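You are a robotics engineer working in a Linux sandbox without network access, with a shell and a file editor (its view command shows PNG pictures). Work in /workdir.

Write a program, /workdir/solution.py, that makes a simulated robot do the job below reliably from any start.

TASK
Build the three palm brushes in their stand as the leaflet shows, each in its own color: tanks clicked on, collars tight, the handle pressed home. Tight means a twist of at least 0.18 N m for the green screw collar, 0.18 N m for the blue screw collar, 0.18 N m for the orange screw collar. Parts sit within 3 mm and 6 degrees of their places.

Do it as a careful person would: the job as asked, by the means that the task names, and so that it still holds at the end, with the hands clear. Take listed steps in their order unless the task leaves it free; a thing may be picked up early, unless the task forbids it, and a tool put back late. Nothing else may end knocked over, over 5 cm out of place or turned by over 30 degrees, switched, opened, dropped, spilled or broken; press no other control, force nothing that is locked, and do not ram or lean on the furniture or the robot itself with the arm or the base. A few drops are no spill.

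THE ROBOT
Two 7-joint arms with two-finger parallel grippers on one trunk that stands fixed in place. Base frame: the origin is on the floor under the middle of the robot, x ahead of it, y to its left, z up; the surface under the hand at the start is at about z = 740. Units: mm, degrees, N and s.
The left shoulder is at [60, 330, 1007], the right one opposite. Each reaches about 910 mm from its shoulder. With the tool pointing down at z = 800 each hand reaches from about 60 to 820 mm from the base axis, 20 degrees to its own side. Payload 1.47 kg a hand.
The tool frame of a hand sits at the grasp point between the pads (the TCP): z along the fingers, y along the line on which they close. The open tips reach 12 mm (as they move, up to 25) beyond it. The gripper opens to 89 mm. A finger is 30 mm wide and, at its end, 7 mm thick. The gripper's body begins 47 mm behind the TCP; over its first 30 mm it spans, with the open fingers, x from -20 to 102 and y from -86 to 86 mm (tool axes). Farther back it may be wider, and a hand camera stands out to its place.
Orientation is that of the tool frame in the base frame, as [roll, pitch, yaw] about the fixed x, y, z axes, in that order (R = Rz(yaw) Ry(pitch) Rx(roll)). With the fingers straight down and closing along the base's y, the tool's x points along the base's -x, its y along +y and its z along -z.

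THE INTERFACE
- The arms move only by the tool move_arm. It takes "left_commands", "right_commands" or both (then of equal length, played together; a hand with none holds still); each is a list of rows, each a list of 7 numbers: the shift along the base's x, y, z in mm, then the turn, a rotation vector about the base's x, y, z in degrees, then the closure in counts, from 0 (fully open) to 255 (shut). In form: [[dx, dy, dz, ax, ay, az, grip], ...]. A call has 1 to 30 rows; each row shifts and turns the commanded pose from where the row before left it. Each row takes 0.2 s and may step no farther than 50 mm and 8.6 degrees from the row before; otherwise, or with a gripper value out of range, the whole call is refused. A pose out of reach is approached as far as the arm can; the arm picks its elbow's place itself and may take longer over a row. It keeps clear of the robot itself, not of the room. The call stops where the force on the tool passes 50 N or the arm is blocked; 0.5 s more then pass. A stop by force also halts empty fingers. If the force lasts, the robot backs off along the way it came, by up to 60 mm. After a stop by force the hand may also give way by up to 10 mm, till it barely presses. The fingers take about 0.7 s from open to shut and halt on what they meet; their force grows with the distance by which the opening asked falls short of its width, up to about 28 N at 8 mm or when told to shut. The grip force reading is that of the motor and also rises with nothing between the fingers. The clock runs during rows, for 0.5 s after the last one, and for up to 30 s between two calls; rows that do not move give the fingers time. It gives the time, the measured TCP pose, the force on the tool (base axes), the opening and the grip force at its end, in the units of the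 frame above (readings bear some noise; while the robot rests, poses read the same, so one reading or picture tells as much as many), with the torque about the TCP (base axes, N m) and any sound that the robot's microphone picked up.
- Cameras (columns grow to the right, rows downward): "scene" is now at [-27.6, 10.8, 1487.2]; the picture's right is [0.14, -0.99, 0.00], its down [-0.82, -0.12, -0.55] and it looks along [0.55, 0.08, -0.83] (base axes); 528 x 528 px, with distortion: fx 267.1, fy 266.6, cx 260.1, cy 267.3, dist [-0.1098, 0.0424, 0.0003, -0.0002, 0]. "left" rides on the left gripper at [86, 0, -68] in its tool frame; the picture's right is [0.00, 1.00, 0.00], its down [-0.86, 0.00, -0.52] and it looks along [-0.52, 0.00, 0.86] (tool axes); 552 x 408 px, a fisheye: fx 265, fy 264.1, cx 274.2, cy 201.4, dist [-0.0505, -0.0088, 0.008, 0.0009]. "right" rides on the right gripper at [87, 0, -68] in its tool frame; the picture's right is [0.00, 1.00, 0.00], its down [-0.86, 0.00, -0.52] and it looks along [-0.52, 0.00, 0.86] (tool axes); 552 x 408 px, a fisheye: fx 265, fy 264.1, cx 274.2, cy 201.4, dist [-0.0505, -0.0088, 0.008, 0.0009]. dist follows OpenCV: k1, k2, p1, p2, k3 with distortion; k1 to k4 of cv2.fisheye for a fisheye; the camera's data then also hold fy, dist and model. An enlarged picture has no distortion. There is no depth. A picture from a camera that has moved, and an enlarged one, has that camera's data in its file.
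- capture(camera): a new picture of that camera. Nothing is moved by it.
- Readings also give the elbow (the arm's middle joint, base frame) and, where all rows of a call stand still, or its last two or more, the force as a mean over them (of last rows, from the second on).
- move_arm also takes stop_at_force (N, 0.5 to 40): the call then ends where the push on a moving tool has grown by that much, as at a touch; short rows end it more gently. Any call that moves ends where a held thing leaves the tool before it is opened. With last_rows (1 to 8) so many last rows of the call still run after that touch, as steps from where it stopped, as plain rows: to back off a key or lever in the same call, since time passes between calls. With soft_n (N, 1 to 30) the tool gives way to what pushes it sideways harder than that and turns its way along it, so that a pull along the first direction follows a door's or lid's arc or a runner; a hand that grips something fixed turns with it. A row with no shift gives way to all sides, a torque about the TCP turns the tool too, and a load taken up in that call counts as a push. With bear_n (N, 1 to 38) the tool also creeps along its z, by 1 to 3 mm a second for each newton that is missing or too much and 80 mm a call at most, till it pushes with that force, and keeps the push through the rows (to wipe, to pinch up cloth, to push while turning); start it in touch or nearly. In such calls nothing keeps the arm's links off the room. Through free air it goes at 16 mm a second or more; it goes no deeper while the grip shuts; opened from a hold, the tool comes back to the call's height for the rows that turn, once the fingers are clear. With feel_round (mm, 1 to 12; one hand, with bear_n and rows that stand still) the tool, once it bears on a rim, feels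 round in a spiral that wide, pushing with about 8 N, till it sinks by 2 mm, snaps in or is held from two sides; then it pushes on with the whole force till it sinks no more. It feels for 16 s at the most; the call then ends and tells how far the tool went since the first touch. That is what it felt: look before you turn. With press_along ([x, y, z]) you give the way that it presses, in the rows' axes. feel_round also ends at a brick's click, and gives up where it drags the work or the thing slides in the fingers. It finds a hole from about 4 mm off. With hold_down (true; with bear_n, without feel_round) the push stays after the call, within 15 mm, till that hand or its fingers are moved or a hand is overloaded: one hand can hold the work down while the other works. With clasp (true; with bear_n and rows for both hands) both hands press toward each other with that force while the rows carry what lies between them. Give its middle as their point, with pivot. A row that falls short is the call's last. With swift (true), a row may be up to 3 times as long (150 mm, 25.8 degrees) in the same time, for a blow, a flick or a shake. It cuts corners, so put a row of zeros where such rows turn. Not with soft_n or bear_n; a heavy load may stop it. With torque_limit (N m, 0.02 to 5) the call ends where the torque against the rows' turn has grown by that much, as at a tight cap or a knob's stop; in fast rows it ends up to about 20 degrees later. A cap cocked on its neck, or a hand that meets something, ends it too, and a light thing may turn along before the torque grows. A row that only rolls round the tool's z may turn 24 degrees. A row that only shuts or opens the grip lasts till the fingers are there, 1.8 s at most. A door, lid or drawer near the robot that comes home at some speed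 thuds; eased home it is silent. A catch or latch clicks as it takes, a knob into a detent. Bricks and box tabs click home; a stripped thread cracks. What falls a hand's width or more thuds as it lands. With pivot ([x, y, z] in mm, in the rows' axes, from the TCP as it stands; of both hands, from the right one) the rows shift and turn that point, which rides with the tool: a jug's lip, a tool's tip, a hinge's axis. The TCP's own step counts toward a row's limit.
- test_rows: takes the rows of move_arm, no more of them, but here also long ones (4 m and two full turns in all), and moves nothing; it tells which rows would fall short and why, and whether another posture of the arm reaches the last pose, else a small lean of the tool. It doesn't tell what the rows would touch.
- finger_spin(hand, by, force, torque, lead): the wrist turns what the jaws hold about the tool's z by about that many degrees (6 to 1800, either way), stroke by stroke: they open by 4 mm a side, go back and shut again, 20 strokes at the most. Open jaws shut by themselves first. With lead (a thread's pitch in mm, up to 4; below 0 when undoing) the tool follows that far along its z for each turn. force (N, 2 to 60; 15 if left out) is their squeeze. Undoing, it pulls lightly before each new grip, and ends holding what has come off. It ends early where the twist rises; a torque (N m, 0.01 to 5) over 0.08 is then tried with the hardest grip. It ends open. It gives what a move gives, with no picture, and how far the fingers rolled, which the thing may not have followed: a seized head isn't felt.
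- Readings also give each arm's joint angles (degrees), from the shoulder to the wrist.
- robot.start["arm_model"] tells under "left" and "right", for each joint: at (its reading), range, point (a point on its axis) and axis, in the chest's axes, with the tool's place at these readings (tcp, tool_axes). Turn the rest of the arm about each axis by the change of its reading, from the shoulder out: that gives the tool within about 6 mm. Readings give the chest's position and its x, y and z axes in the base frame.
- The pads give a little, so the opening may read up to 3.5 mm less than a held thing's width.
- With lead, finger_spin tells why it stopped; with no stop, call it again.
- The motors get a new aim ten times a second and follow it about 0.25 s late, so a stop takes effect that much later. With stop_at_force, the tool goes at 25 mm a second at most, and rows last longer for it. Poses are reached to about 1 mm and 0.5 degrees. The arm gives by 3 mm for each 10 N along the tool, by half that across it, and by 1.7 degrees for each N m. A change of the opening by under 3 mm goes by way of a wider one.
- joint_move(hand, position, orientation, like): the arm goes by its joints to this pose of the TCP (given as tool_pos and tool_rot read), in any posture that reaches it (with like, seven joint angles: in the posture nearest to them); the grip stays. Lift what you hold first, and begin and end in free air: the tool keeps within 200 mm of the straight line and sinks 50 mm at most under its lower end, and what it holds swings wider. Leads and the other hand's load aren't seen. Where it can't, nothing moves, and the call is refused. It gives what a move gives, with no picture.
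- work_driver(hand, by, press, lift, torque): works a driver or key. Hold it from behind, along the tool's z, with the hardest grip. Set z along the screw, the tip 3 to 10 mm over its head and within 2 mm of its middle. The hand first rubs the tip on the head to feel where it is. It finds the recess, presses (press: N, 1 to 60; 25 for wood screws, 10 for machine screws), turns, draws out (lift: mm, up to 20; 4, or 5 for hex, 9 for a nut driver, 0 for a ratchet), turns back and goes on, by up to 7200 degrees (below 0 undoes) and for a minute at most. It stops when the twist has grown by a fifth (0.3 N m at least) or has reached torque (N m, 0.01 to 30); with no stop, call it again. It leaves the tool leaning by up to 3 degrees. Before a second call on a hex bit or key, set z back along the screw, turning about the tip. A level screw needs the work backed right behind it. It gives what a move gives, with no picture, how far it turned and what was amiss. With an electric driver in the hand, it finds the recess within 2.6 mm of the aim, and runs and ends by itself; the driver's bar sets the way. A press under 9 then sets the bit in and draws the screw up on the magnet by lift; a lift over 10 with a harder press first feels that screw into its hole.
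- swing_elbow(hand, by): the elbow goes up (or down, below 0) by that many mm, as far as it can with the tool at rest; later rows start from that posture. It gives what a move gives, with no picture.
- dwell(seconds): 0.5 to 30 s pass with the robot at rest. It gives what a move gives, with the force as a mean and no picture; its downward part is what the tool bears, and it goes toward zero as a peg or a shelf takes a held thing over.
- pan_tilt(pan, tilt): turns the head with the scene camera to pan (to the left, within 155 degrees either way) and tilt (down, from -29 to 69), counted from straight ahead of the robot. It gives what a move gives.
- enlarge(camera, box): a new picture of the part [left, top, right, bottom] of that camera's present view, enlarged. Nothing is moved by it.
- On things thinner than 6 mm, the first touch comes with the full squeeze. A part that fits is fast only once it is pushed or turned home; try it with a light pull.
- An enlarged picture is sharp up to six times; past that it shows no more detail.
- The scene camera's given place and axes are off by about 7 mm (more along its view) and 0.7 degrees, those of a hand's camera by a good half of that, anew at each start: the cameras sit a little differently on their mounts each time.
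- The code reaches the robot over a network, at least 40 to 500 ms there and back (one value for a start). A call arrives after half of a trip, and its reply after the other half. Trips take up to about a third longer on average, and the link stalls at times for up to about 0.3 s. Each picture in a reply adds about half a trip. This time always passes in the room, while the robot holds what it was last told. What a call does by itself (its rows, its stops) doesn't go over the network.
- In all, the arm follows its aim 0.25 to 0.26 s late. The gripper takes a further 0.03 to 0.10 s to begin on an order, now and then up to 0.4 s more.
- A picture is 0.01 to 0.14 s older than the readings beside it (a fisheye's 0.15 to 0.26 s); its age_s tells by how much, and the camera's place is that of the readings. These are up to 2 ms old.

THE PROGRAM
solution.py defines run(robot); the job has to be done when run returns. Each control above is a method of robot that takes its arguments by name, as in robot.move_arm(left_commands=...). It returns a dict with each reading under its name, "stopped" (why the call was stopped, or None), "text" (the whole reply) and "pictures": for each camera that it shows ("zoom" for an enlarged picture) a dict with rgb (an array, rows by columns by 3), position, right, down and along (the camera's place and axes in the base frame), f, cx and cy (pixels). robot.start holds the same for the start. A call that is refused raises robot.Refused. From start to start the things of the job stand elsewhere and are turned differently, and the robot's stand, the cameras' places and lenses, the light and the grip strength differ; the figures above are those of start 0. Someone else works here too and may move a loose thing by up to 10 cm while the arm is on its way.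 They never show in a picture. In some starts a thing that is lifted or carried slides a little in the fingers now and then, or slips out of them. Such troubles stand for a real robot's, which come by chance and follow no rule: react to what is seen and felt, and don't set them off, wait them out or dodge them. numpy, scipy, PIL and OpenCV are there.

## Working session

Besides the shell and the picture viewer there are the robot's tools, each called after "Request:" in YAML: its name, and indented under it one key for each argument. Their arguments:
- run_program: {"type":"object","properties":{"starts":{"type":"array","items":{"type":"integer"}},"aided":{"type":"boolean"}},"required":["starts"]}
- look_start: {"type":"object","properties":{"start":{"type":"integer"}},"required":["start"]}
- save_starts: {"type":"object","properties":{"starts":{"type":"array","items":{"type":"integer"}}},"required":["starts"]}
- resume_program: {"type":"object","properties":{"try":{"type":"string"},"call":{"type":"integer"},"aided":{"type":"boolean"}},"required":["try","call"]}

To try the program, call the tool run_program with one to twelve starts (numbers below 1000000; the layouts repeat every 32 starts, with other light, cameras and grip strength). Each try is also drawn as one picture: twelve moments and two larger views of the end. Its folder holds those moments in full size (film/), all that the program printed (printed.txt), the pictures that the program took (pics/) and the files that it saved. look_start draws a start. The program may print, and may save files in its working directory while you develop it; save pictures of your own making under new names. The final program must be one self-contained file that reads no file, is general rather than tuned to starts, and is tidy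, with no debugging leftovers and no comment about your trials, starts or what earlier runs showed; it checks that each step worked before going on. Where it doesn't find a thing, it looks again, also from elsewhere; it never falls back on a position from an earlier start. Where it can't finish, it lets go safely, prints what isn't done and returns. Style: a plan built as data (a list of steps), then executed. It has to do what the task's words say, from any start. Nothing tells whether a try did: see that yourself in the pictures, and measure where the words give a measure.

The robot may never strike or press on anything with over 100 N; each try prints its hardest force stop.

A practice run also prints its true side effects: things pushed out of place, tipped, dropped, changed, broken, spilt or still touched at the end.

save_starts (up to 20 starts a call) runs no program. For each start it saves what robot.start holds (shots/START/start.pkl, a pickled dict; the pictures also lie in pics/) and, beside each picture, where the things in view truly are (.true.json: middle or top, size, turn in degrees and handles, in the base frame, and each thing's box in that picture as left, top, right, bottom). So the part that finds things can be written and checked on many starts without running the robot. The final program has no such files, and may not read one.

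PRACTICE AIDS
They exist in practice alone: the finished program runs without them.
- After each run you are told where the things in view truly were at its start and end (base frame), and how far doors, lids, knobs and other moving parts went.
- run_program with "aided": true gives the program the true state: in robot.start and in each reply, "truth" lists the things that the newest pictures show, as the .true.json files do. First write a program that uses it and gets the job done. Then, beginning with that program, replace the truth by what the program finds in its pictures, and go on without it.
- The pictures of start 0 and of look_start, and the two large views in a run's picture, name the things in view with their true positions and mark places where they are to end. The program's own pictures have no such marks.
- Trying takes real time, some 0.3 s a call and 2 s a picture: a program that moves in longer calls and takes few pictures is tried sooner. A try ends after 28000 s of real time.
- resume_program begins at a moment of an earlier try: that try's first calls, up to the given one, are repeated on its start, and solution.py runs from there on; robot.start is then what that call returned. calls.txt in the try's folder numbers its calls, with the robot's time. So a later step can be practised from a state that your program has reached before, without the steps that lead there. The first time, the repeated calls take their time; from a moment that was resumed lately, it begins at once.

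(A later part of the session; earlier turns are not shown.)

```bash
cd /workdir && cat src/j_job.py
```

```text
# ------------------------------------------------------------------ the work

PITCH = 3.0
COLLAR_TRAVEL = 5.0
PRESS_FORCE = 18.0
TWIST_AIM = 0.45            # well above the 0.18 N m asked for
HOLD_Z, HOLD_LEAN, HOLD_DEPTH = PLATE_Z + 49, 78.0, 14.0
TURN_LEAN, TURN_SWING = 8.0, 16.0


class Job:
    """The steps of the plan."""

    def __init__(self, robot):
        self.link = Link(robot)
        self.arms = [Arm(self.link, side) for side in ("left", "right")]
        self.scout = Scout(self.link, self.arms)
        self.done = set()
        self.taken_at = None    # the tool's frame where the last part was picked up

    @property
    def bench(self):
        return self.scout.bench

    def bring(self, arm, tool, opening, *then):
        """Take an empty hand to the standoff of a tool frame, if there is a way."""
        route = arm.route(standoff(tool), self.scout.obstacles(arm), opening, (tool, *then))
        if route:
            arm.set_opening(opening)
            arm.travel(route)
        return bool(route)

    def approach(self, part, grasps):
        """Go to the first grasp of a loose part that can be reached. Gives the part as seen there and the grasp."""
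        for looks in itertools.count():
            options, nearest = itertools.tee(itertools.islice(grasps(part), 12))
            for grasp in nearest if looks else ():
                there, here = standoff(grasp.tool), grasp.arm.aim
                if norm(there.p - here.p) < 15 and norm(rotvec(there.R @ here.R.T)) < 20:
                    return part, grasp
            for grasp in options:
                arm = grasp.arm
                if grasp.blind and not looks:
                    arm = next(self.scout.hovering(part.centre, 200), arm)
                    break
                self.scout.make_way(arm)
                if self.bring(arm, grasp.tool, grasp.opening, grasp.tool.shifted(grasp.way)):
                    if grasp.blind or looks > 2:
                        return part, grasp
                    break
            else:
                return part, None
            part = self.scout.examine(arm, part)

    def set_aside(self, arm):
        """Put the held part on a free spot, turned as it is, or else back where it came from."""
        load = arm.load.at(arm.aim @ arm.load.frame)
        tools = [arm.aim.shifted(spot - [*load.centre[:2], load.bottom]) for spot in self.bench.free_spots(load.centre)]
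        for tool in tools * load.shape.round + [self.taken_at]:
            route = arm.route(tool.shifted(UP * LIFT), self.scout.obstacles(arm), then=(tool, standoff(tool)))
            if route:
                arm.travel(route)
                arm.trim(tool.shifted(UP * LIFT))
                arm.shift(-UP * (LIFT + 3), step=3, stop_at_force=4)
                self.bench.loose.append(arm.load.at(arm.tool @ arm.load.frame))
                return arm.back_off()
        raise Trouble(f"there is no place for the {load}")

    def drag(self, part, grasp):
        """Press lightly on a part and pull it along."""
        arm = grasp.arm
        arm.close_in(grasp.tool.shifted(UP * 3))
        unloaded = arm.force[2]
        for _ in range(10):
            if arm.force[2] < unloaded + 2:
                arm.shift(-UP * 0.7, still=3)
        arm.shift(grasp.way, step=4, stop_at_force=7)
        arm.shift(UP * 5, still=3)
        arm.back_off()
        self.bench.loose.remove(part)
        self.scout.search_round(part.centre + grasp.way, 90, 220, sides=2)

    def free_up(self, part):
        """Move a part that cannot be grasped properly, or else one of its neighbours."""
        bench = self.bench
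        near = sorted(bench.loose, key=lambda other: norm(other.centre - part.centre))
        for other in [other for other in near if other.shape.round and norm(other.centre - part.centre) < 110]:
            planner = Planner(bench, self.arms, other)
            other, grasp = self.approach(other, planner.any_grasps)
            if grasp:
                self.grip(other, grasp)
                return self.set_aside(grasp.arm)
            other, grasp = self.approach(other, planner.drags)
            if grasp:
                return self.drag(other, grasp)
        bench.loose = [other for other in bench.loose if not other.overlaps(part)]
        self.scout.mirages.append(part)
        raise Trouble(f"there is no way to grasp the {part}")

    def grip(self, part, grasp):
        arm = grasp.arm
        arm.set_opening(grasp.opening)
        arm.move(standoff(grasp.tool))
        arm.close_in(grasp.tool)
        self.taken_at = arm.tool
        arm.shut()
        if not -3.5 < arm.opening - grasp.width < 2.5:
            arm.open(grasp.opening)
            raise Trouble(f"the fingers missed the {part}")
        self.bench.loose.remove(part)
        held = part.at(self.taken_at.inverse() @ part.frame)
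        arm.load = held.shifted(-held.centre * [0, 1, 0]).facing(vec(0, -1, 0))
        if arm.shift(UP * LIFT, step=10):
            raise Trouble(f"the {part} did not come along")
        arm.engaged = False

    def measure_load(self, arm):
        tool = arm.tool
        part = arm.load.at(tool @ arm.load.frame)
        if arm.opening < 6:
            raise Trouble(f"the {part} slipped out")
        found = in_fingers(arm.look(part.centre, part.shape.bound + 18), tool, part)
        if found.score < 0.3:
            raise Trouble(f"the {part} is not seen in the fingers")
        arm.load = found.at(tool.inverse() @ found.frame).facing(vec(0, -1, 0))

    def put(self, planner, arm):
        """Put the held part in its seat or, failing that, down in a better way. Gives how it was put."""
        held_up = 0
        for carried in range(8):
            placing = next(planner.placings(arm), None)
            if placing is None or placing.purpose != "seat" and not carried:
                arm.in_vain.append((arm.load.kind, arm.load.frame.axis))
            if placing is None:
                raise Trouble(f"there is no place for the {arm.load}")
            if not attempt(f"carry the {arm.load}", arm.travel, placing.route):
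                self.measure_load(arm)
                continue
            self.measure_load(arm)
            tool = placing.goal.frame @ arm.load.frame.inverse()
            if norm(tool.p - placing.tool.p) > 3 or norm(rotvec(tool.R @ placing.tool.R.T)) > 4:
                continue
            arm.move(Frame([*tool.p[:2], arm.aim.p[2]], tool.R))
            hover = arm.aim
            if self.insert(arm, tool, held_up > 0) if placing.purpose == "seat" else self.set_down(arm, tool):
                arm.back_off(still=3)
                return placing
            arm.move(hover, step=10, still=3)
            self.measure_load(arm)
            held_up += 1
            if held_up > 2 * (placing.purpose == "seat"):
                break
        raise Trouble(f"the {arm.load} does not go down")

    def set_down(self, arm, tool):
        """Lower the load till it stands on the ground. Gives whether it got that far."""
        if not arm.move(tool.shifted(UP * 6), step=5, stop_at_force=4, still=1):
            arm.trim(tool.shifted(UP * 6), within=0.8)
            arm.shift(-UP * 7.5, step=2.5, stop_at_force=4, still=1)
        return arm.tool.p[2] - tool.p[2] < 5

    def insert(self, arm, tool, by_feel):
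        """Lower the load into its seat, the hand going to this tool frame. Gives whether it went in."""
        fitting = arm.load.fitting

        def is_in():
            return self.link.snapped if fitting.snaps else arm.tool.p[2] - tool.p[2] < 2.2

        entry = fitting.mouth - fitting.seat - fitting.drop + 4
        self.link.snapped = None if fitting.snaps else self.link.snapped
        if arm.move(tool.shifted(UP * entry), step=5, stop_at_force=4, still=1):
            return is_in()
        arm.trim(tool.shifted(UP * entry))
        stopped = arm.shift(-UP * (entry + fitting.push), step=2.5, stop_at_force=fitting.force, still=1)
        if not stopped and not is_in():
            onward = vec(*np.clip(0.25 * arm.force[:2], -1, 1), -5 if fitting.snaps else -2.5)
            arm.shift(onward, step=2.5, stop_at_force=fitting.force / 2, still=1)
        if by_feel and not is_in() and arm.opening > 6:
            arm.play([], still=3, bear_n=fitting.force, feel_round=3, press_along=[0, 0, -1])
        return is_in()

    def install(self, kind, brush):
        bench = self.bench
        for _ in range(7):
            seat = bench.seat(kind, brush)
            if not any(str(part) == str(seat) for part in bench.loose):
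                self.scout.survey()
            alike = [part for part in bench.loose if str(part) == str(seat)]
            if not alike:
                self.check(*COLORS)
                raise Trouble(f"the {seat} was not found")
            planner = Planner(bench, self.arms, seat)
            part = min(alike, key=lambda part: norm(part.centre - seat.centre) + 5 * part.tilt)
            part, grasp = self.approach(part, planner.grasps)
            if grasp is None:
                self.free_up(part)
                continue
            self.grip(part, grasp)
            placing = self.put(planner, grasp.arm)
            if placing.purpose != "seat":
                bench.loose.append(placing.goal)
                bench.stops.append(placing.goal.centre)
                continue
            part = self.scout.seated(grasp.arm, seat)
            if part is None:
                raise Trouble(f"the {seat} does not sit right")
            bench.built[kind, brush] = part
            for arm in self.arms:
                arm.in_vain.clear()
            return
        raise Trouble(f"the {seat} could not be set upright")

    def reach_over(self, part):
        """Bring the open fingers of the nearer hand down on both sides of a part in the stand."""
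        band = part.fitting.bands[0]
        place = part.frame.p + UP * (max(band.low + 3, band.high - 18) + tip_reach(band.width))
        for arm in sorted(self.arms, key=lambda arm: norm(part.centre - arm.shoulder)):
            self.scout.make_way(arm)
            tools = [Frame(place, axes @ skewed(0)) for axes in end_frames("seat", part.shape, part)]
            for tool in sorted(tools, key=arm.effort):
                if (room_for(self.bench.blocks(), tool, band.width + 4, band.width + 10) > 0
                        and self.bring(arm, tool, band.width + 10)):
                    arm.close_in(tool)
                    return arm, tool
        raise Trouble(f"the {part} is out of reach")

    def press(self, part):
        """Grip a part in the stand and push it down."""
        arm, _ = self.reach_over(part)
        arm.shut()
        arm.shift(-UP * 14, step=2, stop_at_force=PRESS_FORCE, still=1)
        arm.back_off(still=3)
        return arm

    def click(self, brush):
        """Press a tank or the handle home again that has not been heard to snap, or has popped off since."""
        top = [part for part in self.bench.stack(brush) if part.shape.radius > 20][-1]
        if not self.scout.seated(self.press(top), top):
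            raise Trouble(f"the {top} does not go down")
        self.bench.clicked[brush] = True

    def screw(self, brush):
        """Run a collar down its thread, pressing it so that the brush stays still."""
        collar = self.bench.built["collar", brush]
        down = collar.shifted(UP * (collar.fitting.seat - COLLAR_TRAVEL - collar.bottom))
        width, travel = collar.fitting.bands[0].width, collar.bottom - down.bottom
        arm, grip = self.reach_over(collar)
        turned = 0
        while turned < travel / PITCH * 360 - 30:
            arm.roll(arm.roll_room(1))
            arm.trim(Frame(grip.p - UP * min(turned / 360 * PITCH, travel), arm.aim.R), within=0.6)
            arm.shut()
            if abs(arm.opening - width) > 2.5:
                raise Trouble(f"the fingers missed the {collar}")
            stroke = arm.roll_room(-1)
            if arm.roll(-stroke, wait=3, bear_n=5):
                raise Trouble(f"the {collar} does not turn")
            turned += stroke
            arm.open(width + 10)
        arm.roll(arm.roll_room(1) / 2)
        arm.back_off(still=3)
        self.bench.built["collar", brush] = down
        if not self.scout.seated(arm, down):
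            self.bench.built["collar", brush] = collar
            raise Trouble(f"the {collar} did not go down")

    def hold_tank(self, arm, tool):
        """Close on a tank, in the gap between the brush head and the collar."""
        width = FITTINGS["tank"].bands[0].width
        arm.close_in(tool)
        for _ in range(4):
            arm.trim(tool)
            arm.open(width + 9)
            arm.set_opening(width - 2)
            arm.play([], still=3)
            excess = arm.opening - width
            if excess < 0.8:
                arm.shut()
                return
            arm.open(width + 15)
            tool = tool.shifted(UP * (1.5 if excess > 4.5 else -1.5))
        raise Trouble("the tank cannot be held")

    def tighten(self, brush):
        """One hand holds the tank from the side while the other one turns the collar tight."""
        bench, collar = self.bench, self.bench.built["collar", brush]
        turner, holder = sorted(self.arms, key=lambda arm: norm(collar.centre - arm.shoulder))
        width, ahead = collar.fitting.bands[0].width, bench.stand.yaw
        axis = (collar.centre + bench.built["head", brush].centre) / 2
        hold = Frame([*axis[:2], HOLD_Z], downward(ahead, HOLD_LEAN, ahead)) @ Frame([0, 0, -HOLD_DEPTH])
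        grip = Frame([*axis[:2], collar.bottom + 3.5], downward(ahead, TURN_LEAN, ahead + 180))
        grip = grip @ Frame([0, 0, -tip_reach(width)])
        first, last = (grip.turned(UP * way * TURN_SWING, axis) for way in (1, -1))
        self.scout.park(turner)
        if not self.bring(holder, hold, 62):
            raise Trouble(f"the {brush} tank is out of reach")
        self.hold_tank(holder, hold)
        if not self.bring(turner, first, width + 11, last):
            raise Trouble(f"the {collar} is out of reach")
        twist = 0
        for _ in range(25):
            turner.close_in(first)
            turner.shut()
            turned = 0
            while twist < TWIST_AIM and turned < 2 * TURN_SWING:
                step = 2 if twist > 0.1 else 4
                turner.play([turner.aim.turned(-UP * step, axis)], still=1)
                twist, turned = turner.twist, turned + step
            if twist >= TWIST_AIM:
                break
            turner.open(width + 11)
        turner.back_off()
        holder.back_off(still=2)
        seated = self.scout.seated(turner, collar)
        self.scout.park(turner, holder)
        if twist < TWIST_AIM or not seated:
            raise Trouble(f"the {collar} did not get tight")

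    def clear_hands(self):
        """Put down what the hands hold and take them out of the way."""
        arms = sorted(self.arms, key=lambda arm: -arm.aim.p[2])
        for arm in arms:
            if arm.load and arm.play([], still=3) is None and arm.opening < 6:
                arm.open(20)
            if arm.load:
                self.set_aside(arm)
            elif arm.engaged:
                arm.back_off()
        self.scout.park(*arms)

    def check(self, *brushes):
        """Look at the stand and at what is built in it."""
        self.scout.follow_stand()
        for brush in brushes:
            self.scout.inspect(brush)

    def recover(self, step):
        """After trouble, clear the hands and look at what may have changed."""
        self.clear_hands()
        if step.arguments:
            self.check(*[step.brush] * (step.action is not Job.install or bool(self.bench.missing())))

    def is_done(self, step):
        if step.action is Job.install:
            return bool(self.bench) and step.arguments in self.bench.built
        if step.action is Job.click:
            return bool(self.bench) and self.bench.clicked.get(step.brush)
        return step in self.done

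    def do(self, step):
        self.link.snapped = None
        try:
            step.action(self, *step.arguments)
            self.done.add(step)
        finally:
            if self.link.snapped is not None:
                self.bench.clicked[step.brush] = self.link.snapped


# ------------------------------------------------------------------ the plan

ATTEMPTS = 8


class Step(namedtuple("Step", "words action arguments", defaults=[()])):
    def __str__(self):
        return self.words.format(*self.arguments)

    @property
    def brush(self):
        return next((argument for argument in self.arguments if argument in COLORS), None)

    def needs(self, earlier):
        return None in (self.brush, earlier.brush) or self.brush == earlier.brush


PLAN = [
    Step("find the stand", lambda job: job.scout.find_stand()),
    Step("calibrate the left camera", lambda job: job.scout.calibrate("left")),
    Step("calibrate the right camera", lambda job: job.scout.calibrate("right")),
    Step("calibrate the head camera", lambda job: job.scout.calibrate_head()),
    Step("survey the parts", lambda job: job.scout.survey()),
    *(Step("put in the {} of the {} brush", Job.install, (kind, brush)) for kind in STACK[:3] for brush in COLORS),
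    *(Step("click on the {} tank", Job.click, (brush,)) for brush in COLORS),
    *(Step("put in the {} of the {} brush", Job.install, (kind, brush)) for kind in STACK[3:] for brush in COLORS),
    *(Step("screw down the {} collar", Job.screw, (brush,)) for brush in COLORS),
    *(Step("tighten the {} collar", Job.tighten, (brush,)) for brush in COLORS),
    Step("check the brushes", lambda job: job.check(*COLORS)),
    Step("put in the {}", Job.install, ("handle", None)),
    Step("press the handle home", Job.click, (None,)),
    Step("check the handle", lambda job: job.check(None)),
]


def run(robot):
    job, attempts = Job(robot), Counter()
    while True:
        left = [step for step in PLAN if not job.is_done(step)]
        step = next((step for i, step in enumerate(left)
                     if attempts[step] < ATTEMPTS and not any(map(step.needs, left[:i]))), None)
        if step is None:
            break
        attempts[step] += 1
        if not attempt(step, job.do, step) and not any(attempt("recover", job.recover, step) for _ in range(3)):
            break
    attempt("clear the hands", job.clear_hands)
    print("Not done: " + "; ".join(map(str, left)) if left else "All three brushes are built and the handle is home.")
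```

```bash
cd /workdir && cat src/a_head.py src/b_geometry.py src/c1_shapes.py src/c2_kit.py src/e_room.py
```

```text
"""Build three palm brushes in their stand and press the carrying handle home.

The head camera surveys the table. Each hand calibrates its own camera on the stand's
color dots and then measures every part, on the table, in its fingers and in its place,
by fitting the part's outline to the picture. Parts that lean, lie or stand on their
head are first set upright. Units: mm, degrees, N, N m.
"""
import itertools
import re
from collections import Counter, namedtuple
from functools import cached_property, lru_cache

import cv2
import numpy as np
from numpy.linalg import norm
from scipy.optimize import least_squares
from scipy.spatial.distance import cdist
from scipy.spatial.transform import Rotation

COLORS = ("green", "blue", "orange")

# Heights in the base frame.
TABLE_Z = 740.0
BOARD_Z = TABLE_Z + 12
PLATE_Z = BOARD_Z + 10

# The kit, in the stand's frame: origin under the middle seat, x away from the robot.
SEAT_PITCH = 86.0
DOT_AREA = 630.0
Surface = namedtuple("Surface", "centre half top")
PLATE = Surface((12, 0), (54, 130), PLATE_Z)
BOARD = Surface((-38, 0), (155, 385), BOARD_Z)
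TABLE = Surface((160, 300), (400, 715), TABLE_Z)
LEAFLET_SIZE, LEAFLET_LEAN = (420.0, 297.0), 27.0
SOCKET_X, SOCKET_TOP = 53.0, PLATE_Z + 14
HANDLE_HOME, HANDLE_LEGS = (-38.0, -350.0, BOARD_Z), (-42.0, 42.0)
# The stand's rings and sockets, and the board's holders: x, y, radius and top.
RINGS = ([(0, y * SEAT_PITCH, 31, PLATE_Z + 10) for y in (-1, 0, 1)]
         + [(SOCKET_X, y, 9, SOCKET_TOP) for y in HANDLE_LEGS])
HOLDERS = ([(-138, y, 10, BOARD_Z + (13 if y > 0 else 24)) for y in range(-120, 121, 48)]
           + [(HANDLE_HOME[0] + x, HANDLE_HOME[1], 8, BOARD_Z + 16) for x in HANDLE_LEGS])


class Trouble(Exception):
    """Something did not work out; the step may be tried again."""


def attempt(words, action, *arguments):
    """Do something; if there is trouble, say so and give False."""
    try:
        action(*arguments)
    except Trouble as trouble:
        print(f"{words}: {trouble}")
        return False
    return True
# ------------------------------------------------------------------ geometry

UP = np.array([0.0, 0.0, 1.0])


def vec(*values):
    return np.array(values, float)


def unit(v):
    return v / np.maximum(norm(v, axis=-1, keepdims=True), 1e-9)


def spin(rotvec):
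    """Rotation matrix of a rotation vector in degrees."""
    return cv2.Rodrigues(np.radians(np.asarray(rotvec, float)))[0]


def rotvec(matrix):
    return Rotation.from_matrix(matrix).as_rotvec(degrees=True)


def angle(a, b):
    return float(np.degrees(np.arccos(np.clip(unit(a) @ unit(b), -1, 1))))


def swing(a, b):
    """The shortest rotation vector that takes direction a to direction b."""
    axis = np.cross(a, b)
    if norm(axis) < 1e-6:
        axis = np.cross(a, vec(0.6, 0.8, 0))
    return unit(axis) * angle(a, b)


def heading(v):
    return float(np.degrees(np.arctan2(v[1], v[0])))


def level(degrees):
    """The level unit vector with this heading."""
    return vec(np.cos(np.radians(degrees)), np.sin(np.radians(degrees)), 0)


def wrap(degrees):
    return (degrees + 180) % 360 - 180


def downward(yaw, lean=0.0, toward=0.0):
    """Tool axes: fingers down, camera at heading yaw, then the fingers leaned toward a heading."""
    return spin(level(toward - 90) * lean) @ spin(UP * yaw) @ np.diag([1.0, -1.0, -1.0])


def lean_and_yaw(axes):
    """Split tool axes into a level rotation vector and the yaw that precedes it."""
    lean = swing(-UP, axes[:, 2])
    return lean, heading(spin(-lean) @ axes[:, 0])


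class Frame:
    """An origin p and axes R (as columns)."""

    def __init__(self, p, R=None):
        self.p = np.array(p, float)
        self.R = np.eye(3) if R is None else np.array(R, float)

    @classmethod
    def along(cls, p, axis):
        return cls(p, spin(swing(UP, axis)))

    @property
    def axis(self):
        return self.R[:, 2]

    @property
    def yaw(self):
        return heading(self.R[:, 0])

    def out(self, points):
        return np.asarray(points, float) @ self.R.T + self.p

    def into(self, points):
        return (np.asarray(points, float) - self.p) @ self.R

    def shifted(self, by):
        return Frame(self.p + by, self.R)

    def turned(self, by, about):
        turn = spin(by)
        return Frame(about + turn @ (self.p - about), turn @ self.R)

    def inverse(self):
        return Frame(-self.p @ self.R, self.R.T)

    def __matmul__(self, other):
        return Frame(self.out(other.p), self.R @ other.R)


BASE = Frame(np.zeros(3))
# ------------------------------------------------------------------ shapes

Sight = namedtuple("Sight", "points tangents outward weights outer rimmed body bare")


class Lathe:
    """A closed profile of (radius, height), swept round the z axis or round a rectangle."""

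    SIDES, GRID = 48, 5

    def __init__(self, profile, at=(0.0, 0.0), stretch=(0.0, 0.0), drawn=True, painted=True):
        self.profile, self.at, self.stretch = vec(*profile), vec(*at, 0), vec(*stretch)
        self.drawn, self.painted = drawn, painted and drawn
        turns = (np.arange(self.SIDES) + 0.5) * 2 * np.pi / self.SIDES
        around = np.c_[np.cos(turns), np.sin(turns)]
        self.rings = self.at + [np.c_[r * around + (r > 0) * np.sign(around) * stretch, np.full(self.SIDES, h)]
                                for r, h in profile]
        fine = np.zeros((self.profile.max(axis=0)[::-1] * self.GRID + 4).astype(int), np.uint8)
        corners = np.round((self.profile * self.GRID + [0, 1]) * 16).astype(np.int32)
        self.section = cv2.fillPoly(fine, [corners], 1, shift=4) > 0
        self.filled = np.maximum.accumulate(self.section[:, ::-1], axis=1)[:, ::-1]

    def contains(self, points, filled=False):
        flat = np.maximum(np.abs(points[..., :2] - self.at[:2]) - self.stretch, 0)
        rows, columns = self.section.shape
        r = np.minimum(np.hypot(flat[..., 0], flat[..., 1]) * self.GRID + 0.5, columns - 1)
        h = np.clip(points[..., 2] * self.GRID + 1.5, 0, rows - 1)
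        return (self.filled if filled else self.section)[h.astype(int), r.astype(int)]

    def blocks(self, frame, margin):
        """Obstacles that enclose the piece: one for its widest stretch and one for the rest."""
        r, h = self.profile.T
        wide = r > r.max() - 2.8
        for radius, heights in ((r.max(), h[wide]), (r[~wide].max(), h)):
            half = [*self.stretch + radius] if self.stretch.any() else [radius]
            middle = self.at + UP * (heights.min() + heights.max()) / 2
            yield Block(frame @ Frame(middle), vec(*half, np.ptp(heights) / 2) + margin)

    @cached_property
    def faces(self):
        """The four corners and the normal of each face."""
        a, d = self.rings, np.roll(self.rings, -1, axis=0)
        b, c = np.roll(a, -1, axis=1), np.roll(d, -1, axis=1)
        return a, b, c, d, unit(np.cross(c - a, d - b))

    def edges(self, spacing):
        """Points along the edges, each with the edge's direction and both faces' normals."""
        a, b, _, d, normals = self.faces
        found = []
        for start, end, other in ((a, b, np.roll(normals, 1, axis=0)), (d, a, np.roll(normals, 1, axis=1))):
            for p, q, m, n in zip(*(v.reshape(-1, 3) for v in (start, end, other, normals))):
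                length = norm(q - p)
                if length > 0.1 and m.any() and n.any() and m @ n < 0.9999:
                    count = int(np.ceil(length / spacing))
                    found += [[*(p + (q - p) * (i + 0.5) / count), *(q - p) / length, *m, *n,
                               length / count, self.painted] for i in range(count)]
        return np.array(found)

    def surface(self, spacing):
        """Points spread evenly over the faces, each with its normal."""
        a, b, c, d, normals = (v.reshape(-1, 3) for v in self.faces)
        areas = np.cumsum(norm(np.cross(c - a, d - b), axis=1) / 2)
        face = np.searchsorted(areas, np.arange(0.5, areas[-1], spacing ** 2))
        share = 0.15 + 0.7 * (np.arange(len(face))[:, None] * 0.618 % 1)
        points = ((a + b)[face] * share + (c + d)[face] * (1 - share)) / 2
        return np.c_[points, normals[face], np.full(len(face), self.painted)]


class Shape:
    """A rigid body made of lathes, and the edges that a camera sees of it."""

    def __init__(self, *pieces):
        self.pieces = pieces
        self.corners = np.vstack([piece.rings[:, ::2].reshape(-1, 3) for piece in pieces])
        self.height = self.corners[:, 2].max()
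        self.radius = norm(self.corners[:, :2], axis=1).max()
        self.middle = UP * self.height / 2
        self.bound = norm(self.corners - self.middle, axis=1).max()
        self.round = not any(piece.at.any() or piece.stretch.any() for piece in pieces)
        self.spacing = min(3.0, self.bound / 10)
        self.sights = {}

    @cached_property
    def edges(self):
        return np.vstack([piece.edges(self.spacing) for piece in self.pieces if piece.drawn])

    @cached_property
    def surface(self):
        return np.vstack([piece.surface(2.5 * self.spacing) for piece in self.pieces])

    def blocked(self, points, eye, through=False):
        """Whether the shape lies between each point and the eye, or anywhere on that line."""
        steps = np.arange(-2 * self.bound * through, 2 * self.bound, self.spacing / 3)
        probes = points[:, None] + unit(eye - points)[:, None] * steps[:, None]
        return np.any([piece.contains(probes, through).any(axis=1) for piece in self.pieces
                       if piece.drawn or not through], axis=0)

    def sight(self, eye):
        """The edges and the surface that show from a point in the shape's frame."""
        key = (*np.round(unit(eye - self.middle) * 30), round(25 * self.bound / norm(eye - self.middle)))
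        if key not in self.sights:
            self.sights[key] = self.trace(eye)
        return self.sights[key]

    def trace(self, eye):
        points, tangents, m, n, lengths, painted = np.split(self.edges, [3, 6, 9, 12, 13], axis=1)
        facing = np.sum([np.sum((eye - points) * normal, axis=1) > 0 for normal in (m, n)], axis=0)
        contour = (facing == 1) & (np.sum(np.cross(n, m) * tangents, axis=1) > 0)
        bend = 1 - np.sum(m * n, axis=1)
        seen = np.flatnonzero(contour | (facing == 2) & (bend > 0.1))
        seen = seen[~self.blocked(points[seen] + 0.35 * unit(m + n)[seen], eye)]
        points, tangents = points[seen], tangents[seen]
        outward = unit(np.cross(tangents, eye - points))
        outward *= np.where(np.sum(outward * (m + n)[seen], axis=1, keepdims=True) < 0, -1, 1)
        outer = contour[seen]
        outer[contour[seen]] = ~self.blocked((points + 0.6 * outward)[outer], eye, through=True)
        weights = lengths[seen, 0] * np.select([outer, contour[seen]], [1, 0.6], 0.3 * np.minimum(bend[seen], 1))
        skin = self.surface[np.sum(unit(eye - self.surface[:, :3]) * self.surface[:, 3:6], axis=1) > 0.15]
        skin = skin[~self.blocked(skin[:, :3] + 0.4 * skin[:, 3:6], eye)]
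        return Sight(points, tangents, outward, weights / weights.sum(), outer, outer & (painted[seen, 0] > 0),
                     skin[skin[:, 6] > 0, :3], skin[skin[:, 6] == 0, :3])
# ------------------------------------------------------------------ the kit

SHAPES = {
    "head": Shape(
        Lathe([(0, 0), (24, 0), (24, 16), (0, 16)], drawn=False),
        Lathe([(4.6, 16), (26, 16), (27, 17), (27, 29), (26, 30), (19.5, 30), (19.5, 35), (18.5, 36),
               (14, 36), (14, 30), (5.6, 30), (4.6, 29)])),
    "valve": Shape(Lathe([(0, 0), (3, 0), (4, 1), (4, 10), (7, 10), (7, 20.5), (5.5, 22), (0, 22)])),
    "tank": Shape(Lathe([(21, 0), (22.5, 0), (23.5, 1), (23.5, 37), (22.5, 38), (18.6, 38), (18.6, 47), (17.5, 48),
                         (13, 48), (13, 38), (5.4, 38), (4.6, 37.2), (4.6, 30), (20, 30), (20, 1)])),
    "plunger": Shape(Lathe([(0, 0), (3, 0), (4, 1), (4, 24), (9, 24), (9, 38.5), (7.5, 40), (0, 40)])),
    "button": Shape(Lathe([(10.5, 0), (17.9, 0), (17.9, 3), (12.9, 3), (12.9, 13), (10.9, 16), (3, 18), (0, 18),
                           (0, 12), (10.5, 12)])),
    "collar": Shape(Lathe([(20, 0), (25.3, 0), (25.3, 13.5), (23, 16), (13.8, 16), (13.8, 13), (20, 13)])),
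    "handle": Shape(
        Lathe([(0, 112), (0.3, 112), (2.8, 113.2), (4, 116), (4, 126), (2.8, 128.8), (0.3, 130), (0, 130)],
              stretch=(50, 4)),
        *(Lathe([(0, 0), (3, 0), (4, 1), (4, 113), (0, 113)], (x, 0), painted=False) for x in HANDLE_LEGS)),
    "stand": Shape(
        Lathe([(0, 0), (0.8, 0), (3, 2.2), (3, 7.8), (0.8, 10), (0, 10)], PLATE.centre, np.subtract(PLATE.half, 3)),
        *(Lathe([(4.4, 10), (8.5, 10), (8.5, 24), (5.6, 24), (4.4, 22.8)], (SOCKET_X, y)) for y in HANDLE_LEGS)),
}

Band = namedtuple("Band", "low high width")
Fitting = namedtuple("Fitting", [
    "bands",    # where the pads may grip it
    "seat",     # the height of its bottom when it is in
    "mouth",    # that height when it is about to enter
    "free",     # from how far up the fingers can reach it when it is in
    "shows",    # from how far up it can be seen then
    "drop",     # how far it may slide in by itself
    "push",     # how far past its seat the hand aims, to press it there
    "force",    # the push at which the hand stops
    "snaps",    # whether it is heard to snap home
], defaults=[False])
FITTINGS = {
    "head": Fitting([Band(17, 29, 54)], PLATE_Z, PLATE_Z + 10, 12, 0, 0, 1.2, 8),
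    "valve": Fitting([Band(10, 20.5, 14)], PLATE_Z + 20, PLATE_Z + 30, 16, 10, 3.5, 0, 8),
    "tank": Fitting([Band(1, 37, 47)], PLATE_Z + 30, PLATE_Z + 36, 4, 0, 0, 4, 15, True),
    "plunger": Fitting([Band(24, 38.5, 18)], PLATE_Z + 44, PLATE_Z + 68, 34, 29, 6, 0, 8),
    "button": Fitting([Band(3, 13, 26), Band(0, 3, 36)], PLATE_Z + 78, PLATE_Z + 84, 0, 0, 0, 0.8, 7),
    "collar": Fitting([Band(0, 13.5, 50.6)], PLATE_Z + 73, PLATE_Z + 83, 1, 0, 0, 1.2, 7),
    "handle": Fitting([Band(115, 127, 16)], PLATE_Z, SOCKET_TOP, 100, 14, 0, 5, 18, True),
}


class Part:
    """A part of the kit. Its frame stands under its middle, z pointing up as it is built in."""

    def __init__(self, kind, color, frame, score=0.0, shows_from=None):
        self.kind, self.color, self.frame, self.score = kind, color, frame, score
        self.shows_from = shows_from    # set where it is among other parts: the height from which it shows
        self.shape, self.fitting = SHAPES[kind], FITTINGS.get(kind)
        self.paint = f"pale {color}" if kind == "tank" else color

    def __str__(self):
        return f"{self.color} {self.kind}"

    def at(self, frame):
        return Part(self.kind, self.color, frame, self.score, self.shows_from)

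    def shifted(self, by):
        return self.at(self.frame.shifted(by))

    def showing_from(self, height):
        return Part(self.kind, self.color, self.frame, self.score, height)

    def facing(self, y):
        """The same part, its frame turned about its axis so that y points about this way."""
        if not self.shape.round:
            y = self.frame.R[:, 1] * np.copysign(1, self.frame.R[:, 1] @ y)
        if abs(y @ self.frame.axis) > 0.9:
            return self
        x = unit(np.cross(y, self.frame.axis))
        return self.at(Frame(self.frame.p, np.array([x, np.cross(self.frame.axis, x), self.frame.axis]).T))

    @cached_property
    def centre(self):
        return self.frame.out(self.shape.middle)

    @cached_property
    def corners(self):
        return self.frame.out(self.shape.corners)

    @property
    def bottom(self):
        return self.corners[:, 2].min()

    @property
    def tilt(self):
        return angle(self.frame.axis, UP)

    @property
    def lies_flat(self):
        """Whether it would stay like this on level ground."""
        slender = self.shape.height > 2 * self.shape.radius
        return abs(self.tilt - 90) > 86 or slender and abs(self.tilt - 90) < 15

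    def matches(self, other):
        return norm(self.centre - other.centre) < 3 and angle(self.frame.axis, other.frame.axis) < 8

    def overlaps(self, other):
        if not (self.shape.round and other.shape.round):
            return False
        return norm(self.centre - other.centre) < 0.65 * (self.shape.radius + other.shape.radius) + 4

    def pieces(self):
        """The corners and the obstacles of each piece."""
        return [(self.frame.out(piece.rings.reshape(-1, 3)), list(piece.blocks(self.frame, 0)))
                for piece in self.shape.pieces]

    def blocks(self, margin=0.0):
        return [block for piece in self.shape.pieces for block in piece.blocks(self.frame, margin)]

    def balls(self):
        points = np.vstack([self.corners[::5], self.frame.out(self.shape.surface[::5, :3])])
        return np.c_[points, np.ones(len(points))]

    def sight(self, eye):
        """What a camera at this point sees of the part, in the base frame."""
        frame = self.frame
        if self.shape.round:
            frame = Frame(frame.p, frame.R @ spin(UP * heading(frame.into(eye))))
        sight = self.shape.sight(frame.into(eye))
        if self.shows_from is not None:
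            sight = sight._replace(weights=sight.weights * (sight.points[:, 2] >= self.shows_from),
                                   body=sight.body[sight.body[:, 2] >= self.shows_from])
        return sight._replace(points=frame.out(sight.points), tangents=sight.tangents @ frame.R.T,
                              outward=sight.outward @ frame.R.T, body=frame.out(sight.body),
                              bare=frame.out(sight.bare))
# ------------------------------------------------------------------ obstacles


class Block:
    """An obstacle: a box, or a cylinder about z if only radius and half height are given."""

    def __init__(self, frame, half):
        self.frame, self.half = frame, vec(*half)
        self.bound = norm(self.half)

    def distance(self, points):
        local = self.frame.into(points)
        if len(self.half) == 2:
            local = np.stack([np.hypot(local[..., 0], local[..., 1]), local[..., 2]], axis=-1)
        outside = np.abs(local) - self.half
        return norm(np.maximum(outside, 0), axis=-1) + np.minimum(outside.max(axis=-1), 0)


class Cluster:
    """An obstacle made of balls (x, y, z, radius) given in a frame."""

    def __init__(self, frame, balls):
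        self.points, self.radii = frame.out(balls[:, :3]), balls[:, 3]
        self.frame = Frame(self.points.mean(axis=0))
        self.bound = (norm(self.points - self.frame.p, axis=1) + self.radii).max()

    def distance(self, points):
        return (norm(points[..., None, :] - self.points, axis=-1) - self.radii).min(axis=-1)


def nearby(blocks, point, within):
    return [block for block in blocks if block.distance(point) < within]


def clearance(blocks, frame, balls, enough=30.0):
    """Least distance between the blocks and balls given in a frame."""
    points = frame.out(balls[:, :3])
    middles = np.array([block.frame.p for block in blocks]).reshape(-1, 3)
    gaps = cdist(middles, points) - balls[:, 3] - np.reshape([block.bound for block in blocks], (-1, 1))
    least = enough
    for i in np.flatnonzero(gaps.min(axis=1) < enough):
        near = gaps[i] < least
        if near.any():
            least = min(least, (blocks[i].distance(points[near]) - balls[near, 3]).min())
    return least


def lattice(xs, ys, zs, radius=0.0):
    return np.array(list(itertools.product(xs, ys, zs, [radius])), float)


PAD_HALF_WIDTH = 15.0
PAD_LENGTH = 38.0
FULL_OPENING = 88.5
HAND_BODY = np.vstack([
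    lattice([-13, 0, 13], np.linspace(-42, 42, 7), [-57], 12),
    lattice([-14, 14], np.linspace(-38, 38, 5), [-75, -95], 17),
    lattice([-15, 15], [-33, 0, 33], [-115, -138], 23),
    lattice([-43], [-8, 8], [-90, -106], 17),
    lattice([0], [0], [-165], 44),
    lattice([0], [-50], [-165], 20),
    lattice([0], [0], [-205, -245], 52),
    lattice([87], [0], [-80], 25),
    lattice([65], [0], [-98], 14),
    lattice([47], [0], [-112], 14),
])


def tip_reach(opening):
    """How far the finger tips stand beyond the TCP at this opening."""
    return 25.5 - 57 + np.sqrt(57 ** 2 - (opening / 2 - 7.5) ** 2)


def finger_balls(opening):
    y, tip = opening / 2, tip_reach(opening)
    across = np.linspace(-PAD_HALF_WIDTH, PAD_HALF_WIDTH, 7)
    one = np.vstack(
        [lattice(across, [y, y + 7], tip - vec(0, 5, 12, 20, 29, PAD_LENGTH)),
         lattice([-3, 3], [y + 8], tip - vec(15, 23, 31, 39), 5.5),
         lattice([-7, 0, 7], [y + 11], tip - vec(45, 55), 7.5)]
        + [lattice([0], [y + 13 + s], [tip - 48 - s], 9) for s in (7, 14, 21, 28)])
    return np.vstack([one, one * vec(1, -1, 1, 1)])


def hand_balls(opening):
    return np.vstack([finger_balls(opening), HAND_BODY])
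```

```bash
cd /workdir && cat src/f_arm.py
```

```text
# ------------------------------------------------------------------ arms

SHUT = 255
MAX_ROWS = 30
OUT_OF_REACH = "out of reach"
STANDOFF = 65.0
CRUISE_Z = BOARD_Z + 62     # hand and load travel above any loose part, seen or not


class Link:
    """The connection to the robot; keeps the newest readings."""

    def __init__(self, robot):
        self.robot = robot
        self.readings = robot.start
        self.snapped = None     # True after the sound of a snap fit going home, False after one coming apart

    def __call__(self, control, **arguments):
        try:
            reply = getattr(self.robot, control)(**arguments)
        except self.robot.Refused as refusal:
            raise Trouble(f"{control} was refused: {refusal}") from refusal
        if "left_tool_pos" in reply:
            self.readings = reply
        for line in reply["text"].splitlines():
            for sound in re.findall("snap|pop", line) * line.startswith("heard"):
                self.snapped = sound == "snap"
        return reply


class Chain:
    """Kinematics of one arm."""

    def __init__(self, model, chest):
        self.zero = vec(*model["at"])
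        self.low, self.high = (np.array(model["range"]) + [8, -8]).T
        self.low[3], self.high[3] = 36, 166     # neither stretched nor folded
        self.points = chest.out(model["point"])
        self.axes = unit(np.array(model["axis"]) @ chest.R.T)
        self.tool = chest @ Frame(model["tcp"], np.array(model["tool_axes"]).T)

    def forward(self, joints):
        """The tool's frame, and a point on and the axis of each joint."""
        R, p = np.eye(3), np.zeros(3)
        points, axes = [], []
        for point, axis, turn in zip(self.points, self.axes, joints - self.zero):
            points.append(p + R @ point)
            axes.append(R @ axis)
            R = R @ spin(axis * turn)
            p = points[-1] - R @ point
        return Frame(p, R) @ self.tool, np.array(points), np.array(axes)

    def solve(self, joints, goal, rounds=8, elbow=None):
        """The nearest joint angles for a tool frame, or None. elbow fixes the third joint."""
        joints = joints.copy()
        if elbow is not None:
            joints[2] = elbow
        for _ in range(rounds):
            tool, points, axes = self.forward(joints)
            miss = np.r_[(goal.p - tool.p) / 300, cv2.Rodrigues(goal.R @ tool.R.T)[0].ravel()]
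            if norm(miss) < 3e-3:
                return joints
            jacobian = np.vstack([np.cross(axes, tool.p - points).T / 300, axes.T])
            if elbow is not None:
                jacobian[:, 2] = 0
            step = jacobian.T @ np.linalg.solve(jacobian @ jacobian.T + 1e-4 * np.eye(6), miss)
            joints += np.degrees(step) * min(1, 0.4 / np.abs(step).max())
        return None

    def allowed(self, joints):
        return bool(np.all((joints > self.low) & (joints < self.high)) and 42 < joints[3] < 160)

    @staticmethod
    def natural(joints):
        """Whether neither the shoulder, the elbow nor the wrist is turned far round."""
        return bool(np.all(np.abs(joints[:5:2]) < [100, 55, 100]))

    def follow(self, joints, path):
        """The postures along a path of tool frames, or None if the arm cannot follow it."""
        low, high = np.minimum(self.low, joints - 2), np.maximum(self.high, joints + 2)
        postures = []
        for goal in path:
            before, joints = joints, self.solve(joints, goal)
            if joints is None or np.any((joints < low) | (joints > high)):
                return None
            if np.abs(joints - before).max() > 40:
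                return None
            postures.append(joints)
        return postures

    def postures(self, goal):
        """Postures with the elbow up for a tool frame."""
        bearing = heading(goal.p - 270 * goal.axis - self.points[0]) * self.axes[0][2]
        if norm(goal.p - 270 * goal.axis - self.points[0]) > 730:
            return
        for elbow, wrist in itertools.product((5, -25, 35), ((0, 60), (0, -50))):
            joints = vec(bearing - elbow, 25, elbow, 110, *wrist, 0)
            tool, _, axes = self.forward(joints)
            turn = goal.R @ (spin(swing(tool.axis, goal.axis)) @ tool.R).T
            joints[6] = rotvec(turn) @ goal.axis * np.sign(axes[6] @ tool.axis)
            joints = self.solve(joints, goal, rounds=25, elbow=elbow)
            if joints is not None and self.allowed(wrap(joints)):
                yield wrap(joints)

    def limb_balls(self, joints):
        """Balls around the forearm and the wrist."""
        tool, points, axes = self.forward(joints)
        elbow, wrist = points[3:5]
        back = axes[4] * np.sign(axes[4] @ (elbow - wrist))
        middles = np.vstack([np.linspace(elbow, wrist, 7), (wrist + tool.out([0, 0, -225])) / 2, wrist + 42 * axes[5],
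                             np.linspace(wrist - 50 * axes[5], wrist + 300 * back, 5)])
        return np.c_[middles, np.full(len(middles), 54.0)]


def sweep(start, goal, step, turn, long_way=False, bow=0.0):
    """Tool frames from start (left out) to goal, at most step mm and turn degrees apart. It may bow to the left."""
    (lean0, yaw0), (lean1, yaw1) = lean_and_yaw(start.R), lean_and_yaw(goal.R)
    way, twist = goal.p - start.p, wrap(yaw1 - yaw0)
    if long_way:
        twist -= np.copysign(360, twist)
    total = np.hypot(twist, norm(lean1 - lean0)) + 0.3 * min(abs(twist), norm(lean1 - lean0))
    count = int(np.ceil(max(norm(way) / step, total / turn, 1)))
    aside = bow * np.cross(UP, way) / max(norm(way), 200)
    return [Frame(start.p + s * way + 4 * s * (1 - s) * aside,
                  spin(lean0 + s * (lean1 - lean0)) @ downward(yaw0 + s * twist))
            for s in np.linspace(0, 1, count + 1)[1:]]


def rows_through(*corners, long_way=False, bow=0.0):
    """Tool frames for a brisk move through these corners, with a pause in each."""
    path = []
    for a, b in zip(corners, corners[1:]):
        turns = norm(rotvec(b.R @ a.R.T)) > 0.01
        if turns or norm(b.p - a.p) > 0.01:
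            path += sweep(a, b, 50, 18, long_way and turns, bow) + [b]
    return path[:-1] or [corners[-1]]


# Rows to a first place, a move by the joints from there if needed, and rows to the goal.
Route = namedtuple("Route", "first posture last")


def standoff(tool):
    return tool.shifted(-STANDOFF * tool.axis)


def lifted(frame, height):
    return frame.shifted(UP * max(height - frame.p[2], 0))


class Router:
    """Searches for a way from where an arm is to a goal."""

    def __init__(self, arm, goal, blocks, opening, then):
        self.arm, self.chain, self.blocks, self.then = arm, arm.chain, blocks, then
        self.start, self.goal, self.balls = arm.aim, goal, arm.balls(opening)
        self.gaps = np.array([clearance(blocks, end, self.balls) for end in (self.start, goal)])
        self.long_way = abs(arm.winding(goal) - arm.winding(self.start)
                            + wrap(arm.bearing(goal.p) - arm.bearing(self.start.p))) > 180

    def flies_high(self, frame):
        return np.min(frame.out(self.balls[:, :3])[:, 2] - self.balls[:, 3]) >= CRUISE_Z

    def clear(self, *corners, **manner):
        """Whether these legs keep their distance; near the ends they may come as close as those are."""
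        for a, b in zip(corners, corners[1:]):
            for frame in sweep(a, b, 20, 12, **manner):
                away = norm(frame.p[:2] - [self.start.p[:2], self.goal.p[:2]], axis=1)
                need = min(16, *self.gaps - 1.5 + 0.1 * away)
                if (away.min() > 40 and not self.flies_high(frame)
                        or clearance(self.blocks, frame, self.balls, need + 1) < need):
                    return False
        return True

    def posture_after(self, joints, path):
        postures = self.chain.follow(joints, path)
        if postures and clearance(self.blocks, BASE, np.vstack([*map(self.chain.limb_balls, postures)]), 1) > 0:
            return postures[-1]
        return None

    def ways_out(self, end, height, upright):
        """Clear pairs of corners that lead from an end into free air."""
        axes = downward(lean_and_yaw(end.R)[1]) if upright else end.R
        homeward = (self.arm.shoulder + vec(400, 0, 0) - end.p) * [1, 1, 0]
        for first in (lifted(end, height), end.shifted(UP * 20), end.shifted(-50 * end.axis)):
            for share in (0, 0.3, 0.7) * self.clear(end, first):
                second = Frame(lifted(end, height).p + share * homeward, axes)
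                if self.clear(first, second):
                    yield first, second

    def routes(self):
        """Routes, the simplest first, each with the posture in which it ends."""
        start, goal, top = self.start, self.goal, max(self.start.p[2], self.goal.p[2])
        if self.gaps[1] < 1:
            return
        for bow in (0, 50, -50):
            for height in (0, top, top + 25, top + 60, top + 110, top + 170):
                a, b, manner = lifted(start, height), lifted(goal, height), dict(long_way=self.long_way, bow=bow)
                if self.clear(a, b, **manner) and self.clear(start, a) and self.clear(b, goal):
                    path = rows_through(start, a, b, goal, **manner)
                    posture = self.posture_after(self.arm.joints, path + self.then)
                    if posture is not None:
                        yield Route([], None, path), posture
                        break
        for upright, height in itertools.product((True, False), TABLE_Z + vec(190, 260, 340)):
            for corners in self.ways_out(start, height, upright):
                first = rows_through(start, *corners)
                joints = self.posture_after(self.arm.joints, first)
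                if joints is not None:
                    for b, d in itertools.islice(self.ways_out(goal, height, upright), 5):
                        yield from self.crossings(first, joints, [d] + rows_through(d, b, goal))
                    break

    def crossings(self, first, joints, last):
        """Routes that join two paths through free air."""
        for long_way in (self.long_way, not self.long_way):
            path = rows_through(first[-1], last[0], long_way=long_way) + last
            posture = self.posture_after(joints, path + self.then)
            if posture is not None and self.clear(first[-1], last[0], long_way=long_way):
                yield Route([], None, first + path), posture
        for posture in self.chain.postures(last[0]):
            ending = self.posture_after(posture, last + self.then)
            between = np.linspace(joints, posture, int(np.abs(posture - joints).sum() / 18) + 6)
            frames = [self.chain.forward(angles)[0] for angles in between]
            if ending is None or not all(clearance(self.blocks, frame, self.balls) > 25 and self.flies_high(frame)
                                         and clearance(self.blocks, BASE, self.chain.limb_balls(angles)) > 10
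                                         for frame, angles in zip(frames, between)):
                continue
            if self.arm.load or self.arm.stiff:
                ending = self.posture_after(joints, frames + last + self.then)
                if ending is not None:
                    yield Route([], None, first + frames + last), ending
            else:
                yield Route(first, posture, last), posture


class Arm:
    """One arm with its hand: readings, moves by rows, and routes around obstacles."""

    def __init__(self, link, side):
        self.link, self.side = link, side
        start = link.robot.start
        chest = Frame(start["chest position"], np.array(start["chest axes"]).T)
        self.chain = Chain(start["arm_model"][side], chest)
        self.shoulder = self.chain.points[0]
        self.outward = np.sign(self.shoulder[1])
        self.rest = Frame([300, 520 * self.outward, TABLE_Z + 290], downward(10 * self.outward))
        self.eye = Eye(link, side, start["pictures"][side])
        self.mount = self.tool.inverse() @ Eye.given(self.eye.lens)
        self.aim = self.tool
        self.closure = 0
        self.load = None        # the part in the fingers, in the tool's frame
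        self.engaged = False    # whether the fingers are down among things
        self.stiff = False      # whether a move by the joints has just been refused
        self.barred = []        # tool frames that the arm has fallen short of
        self.in_vain = []       # holds, as kind and axis of the part, in which it found no way to the seat

    def reading(self, name):
        return self.link.readings[f"{self.side}_{name}"]

    @property
    def tool(self):
        turn = Rotation.from_euler("xyz", self.reading("tool_rot"), degrees=True)
        return Frame(self.reading("tool_pos"), turn.as_matrix())

    @property
    def joints(self):
        return vec(*self.reading("joint angles"))

    @property
    def opening(self):
        return self.reading("gripper_width")

    @property
    def force(self):
        return vec(*self.reading("contact_force"))

    @property
    def twist(self):
        return self.reading("ft_torque")[2]

    def bearing(self, point):
        return heading(point - self.shoulder)

    def winding(self, tool):
        """About how far the wrist is rolled from its middle in this tool frame."""
        return wrap(lean_and_yaw(tool.R)[1] - self.bearing(tool.p - 270 * tool.axis))

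    def effort(self, tool):
        """How little a tool frame suits the arm, coming from where it is."""
        winding, reach = self.winding(tool), norm(tool.p - 250 * tool.axis - self.shoulder)
        return (0.3 * angle(tool.axis, -UP) + 0.03 * abs(winding - self.winding(self.aim)) + 0.03 * abs(winding)
                + 0.02 * norm(tool.p - self.shoulder) + 0.15 * max(280 - reach, 0, reach - 660))

    def reaches(self, first, *then, at_ease=False):
        if any(norm(first.p - frame.p) < 40 and norm(rotvec(first.R @ frame.R.T)) < 25 for frame in self.barred):
            return False
        return any(self.chain.follow(joints, then) is not None for joints in self.chain.postures(first)
                   if Chain.natural(joints) or not at_ease)

    def look(self, point, radius):
        """A view from the hand's camera, with the hand itself left out."""
        tool, y, tip = self.tool, self.opening / 2 - 0.7, tip_reach(self.opening)
        view = self.eye.look(tool @ self.mount, point, radius)
        view.hide(tool.out(lattice([-24, 24], [-54, 54], [-45, -60])[:, :3]))
        finger = np.vstack([lattice([-14, 14], [y, y + 13], [tip]), lattice([-14, 14], [y, y + 26], [-45])])
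        for side in (1, -1):
            view.hide(tool.out(finger[:, :3] * [1, side, 1]))
        return view

    def commands(self, path):
        rows = [np.r_[b.p - a.p, rotvec(b.R @ a.R.T)] for a, b in zip([self.aim, *path], path)]
        return {f"{self.side}_commands": [row.round(4).tolist() + [self.closure] for row in rows]}

    def can_follow(self, path):
        """Whether the robot itself expects the tool to get through these frames."""
        text = self.link("test_rows", **self.commands(path[::-1 - len(path) // MAX_ROWS][::-1]))["text"]
        shortfalls = re.findall(r"short by ([\d.]+) mm and ([\d.]+) degrees", text)
        return all(float(by) < 2.5 for shortfall in shortfalls for by in shortfall)

    def play(self, path, still=0, **options):
        """Send the tool through these frames, one a row. Gives why it stopped, if it did."""
        path = list(path)
        path += [path[-1] if path else self.aim] * still
        for first in range(0, len(path), MAX_ROWS):
            frames = path[first:first + MAX_ROWS]
            reply = self.link("move_arm", **self.commands(frames), **options)
            stopped = OUT_OF_REACH if OUT_OF_REACH in reply["text"] else reply["stopped"]
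            self.aim = self.tool if stopped or "bear_n" in options else frames[-1]
            if stopped:
                return stopped
        return None

    def move(self, goal, step=20.0, turn=8.0, **options):
        return self.play(sweep(self.aim, goal, step, turn), **options)

    def shift(self, by, **options):
        return self.move(self.aim.shifted(by), **options)

    def roll_room(self, way):
        """How far the wrist can roll: seen from above, to the left (way 1) or to the right (way -1)."""
        sense = way * np.sign(self.chain.forward(self.joints)[2][6, 2])
        return min(self.chain.high[6], -self.chain.low[6]) - 10 - sense * self.joints[6]

    def roll(self, by, wait=0, **options):
        """Turn the upright hand about its own axis, after so many rows at rest."""
        turns = np.linspace(0, by, int(abs(by) / 22) + 2)[1:]
        return self.play([self.aim] * wait + [Frame(self.aim.p, self.aim.R @ spin(-UP * turn)) for turn in turns],
                         **options)

    def trim(self, goal, within=0.4, rounds=4):
        """Work off the small error that a move leaves; with a load, the error at its foot."""
        point = self.load.frame.p if self.load else np.zeros(3)
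        for _ in range(rounds):
            miss = goal.out(point) - self.tool.out(point)
            if norm(miss[:2]) < within and abs(miss[2]) < 2 * within:
                return
            self.shift(miss * min(0.8, 3 / norm(miss)), still=1)

    def set_opening(self, opening):
        """Ask for this opening with the next rows."""
        self.closure = int(np.clip(round(252 - 2.83 * opening), 0, SHUT))

    def open(self, opening):
        self.set_opening(opening)
        self.play([], still=1)
        self.load = None

    def shut(self):
        self.closure = SHUT
        self.play([], still=1)

    def close_in(self, tool):
        """Go the last stretch to a tool frame, stopping at a touch."""
        self.engaged = True
        if self.move(tool, step=5, stop_at_force=5, still=1):
            self.barred.append(standoff(tool))
            raise Trouble(f"the {self.side} hand met something")
        self.trim(tool, within=0.7)

    def back_off(self, still=0):
        """Let go and draw the fingers back."""
        if self.closure == SHUT:
            self.open(self.opening + 10)
        self.move(standoff(self.aim), still=still)
        self.engaged = False

    def balls(self, opening=None):
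        balls = hand_balls(max(self.opening, opening or 0))
        return balls if self.load is None else np.vstack([balls, self.load.balls()])

    def blocks(self):
        """The arm as an obstacle to the other one."""
        return [Cluster(self.tool, self.balls()), Cluster(BASE, self.chain.limb_balls(self.joints))]

    def route(self, goal, blocks, opening=None, then=()):
        """A clear way to goal from which the arm can also go through the frames in then, or None."""
        router, awkward = Router(self, goal, blocks, opening, list(then)), None
        for route, posture in router.routes():
            if route.posture is None and not self.can_follow([*route.last, *then]):
                if self.can_follow(route.last[:len(route.last) // 2 + 1]):
                    self.barred.append(goal)
                    return None
            elif Chain.natural(posture) or self.load:
                return route
            else:
                awkward = awkward or route
        return awkward

    def travel(self, route, still=3):
        stopped = self.play(route.first, swift=True)
        if route.posture is not None and not stopped:
            turn = Rotation.from_matrix(route.last[0].R).as_euler("xyz", degrees=True)
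            self.stiff = True
            stopped = self.link("joint_move", hand=self.side, position=route.last[0].p.tolist(),
                                orientation=turn.tolist(), like=route.posture.tolist())["stopped"]
            self.aim = self.tool
        stopped = stopped or self.play(route.last, still=still, swift=True)
        self.stiff = False
        if stopped == OUT_OF_REACH:
            self.barred.append(route.last[-1])
        if stopped:
            raise Trouble(f"the {self.side} hand did not arrive: {stopped}")
```

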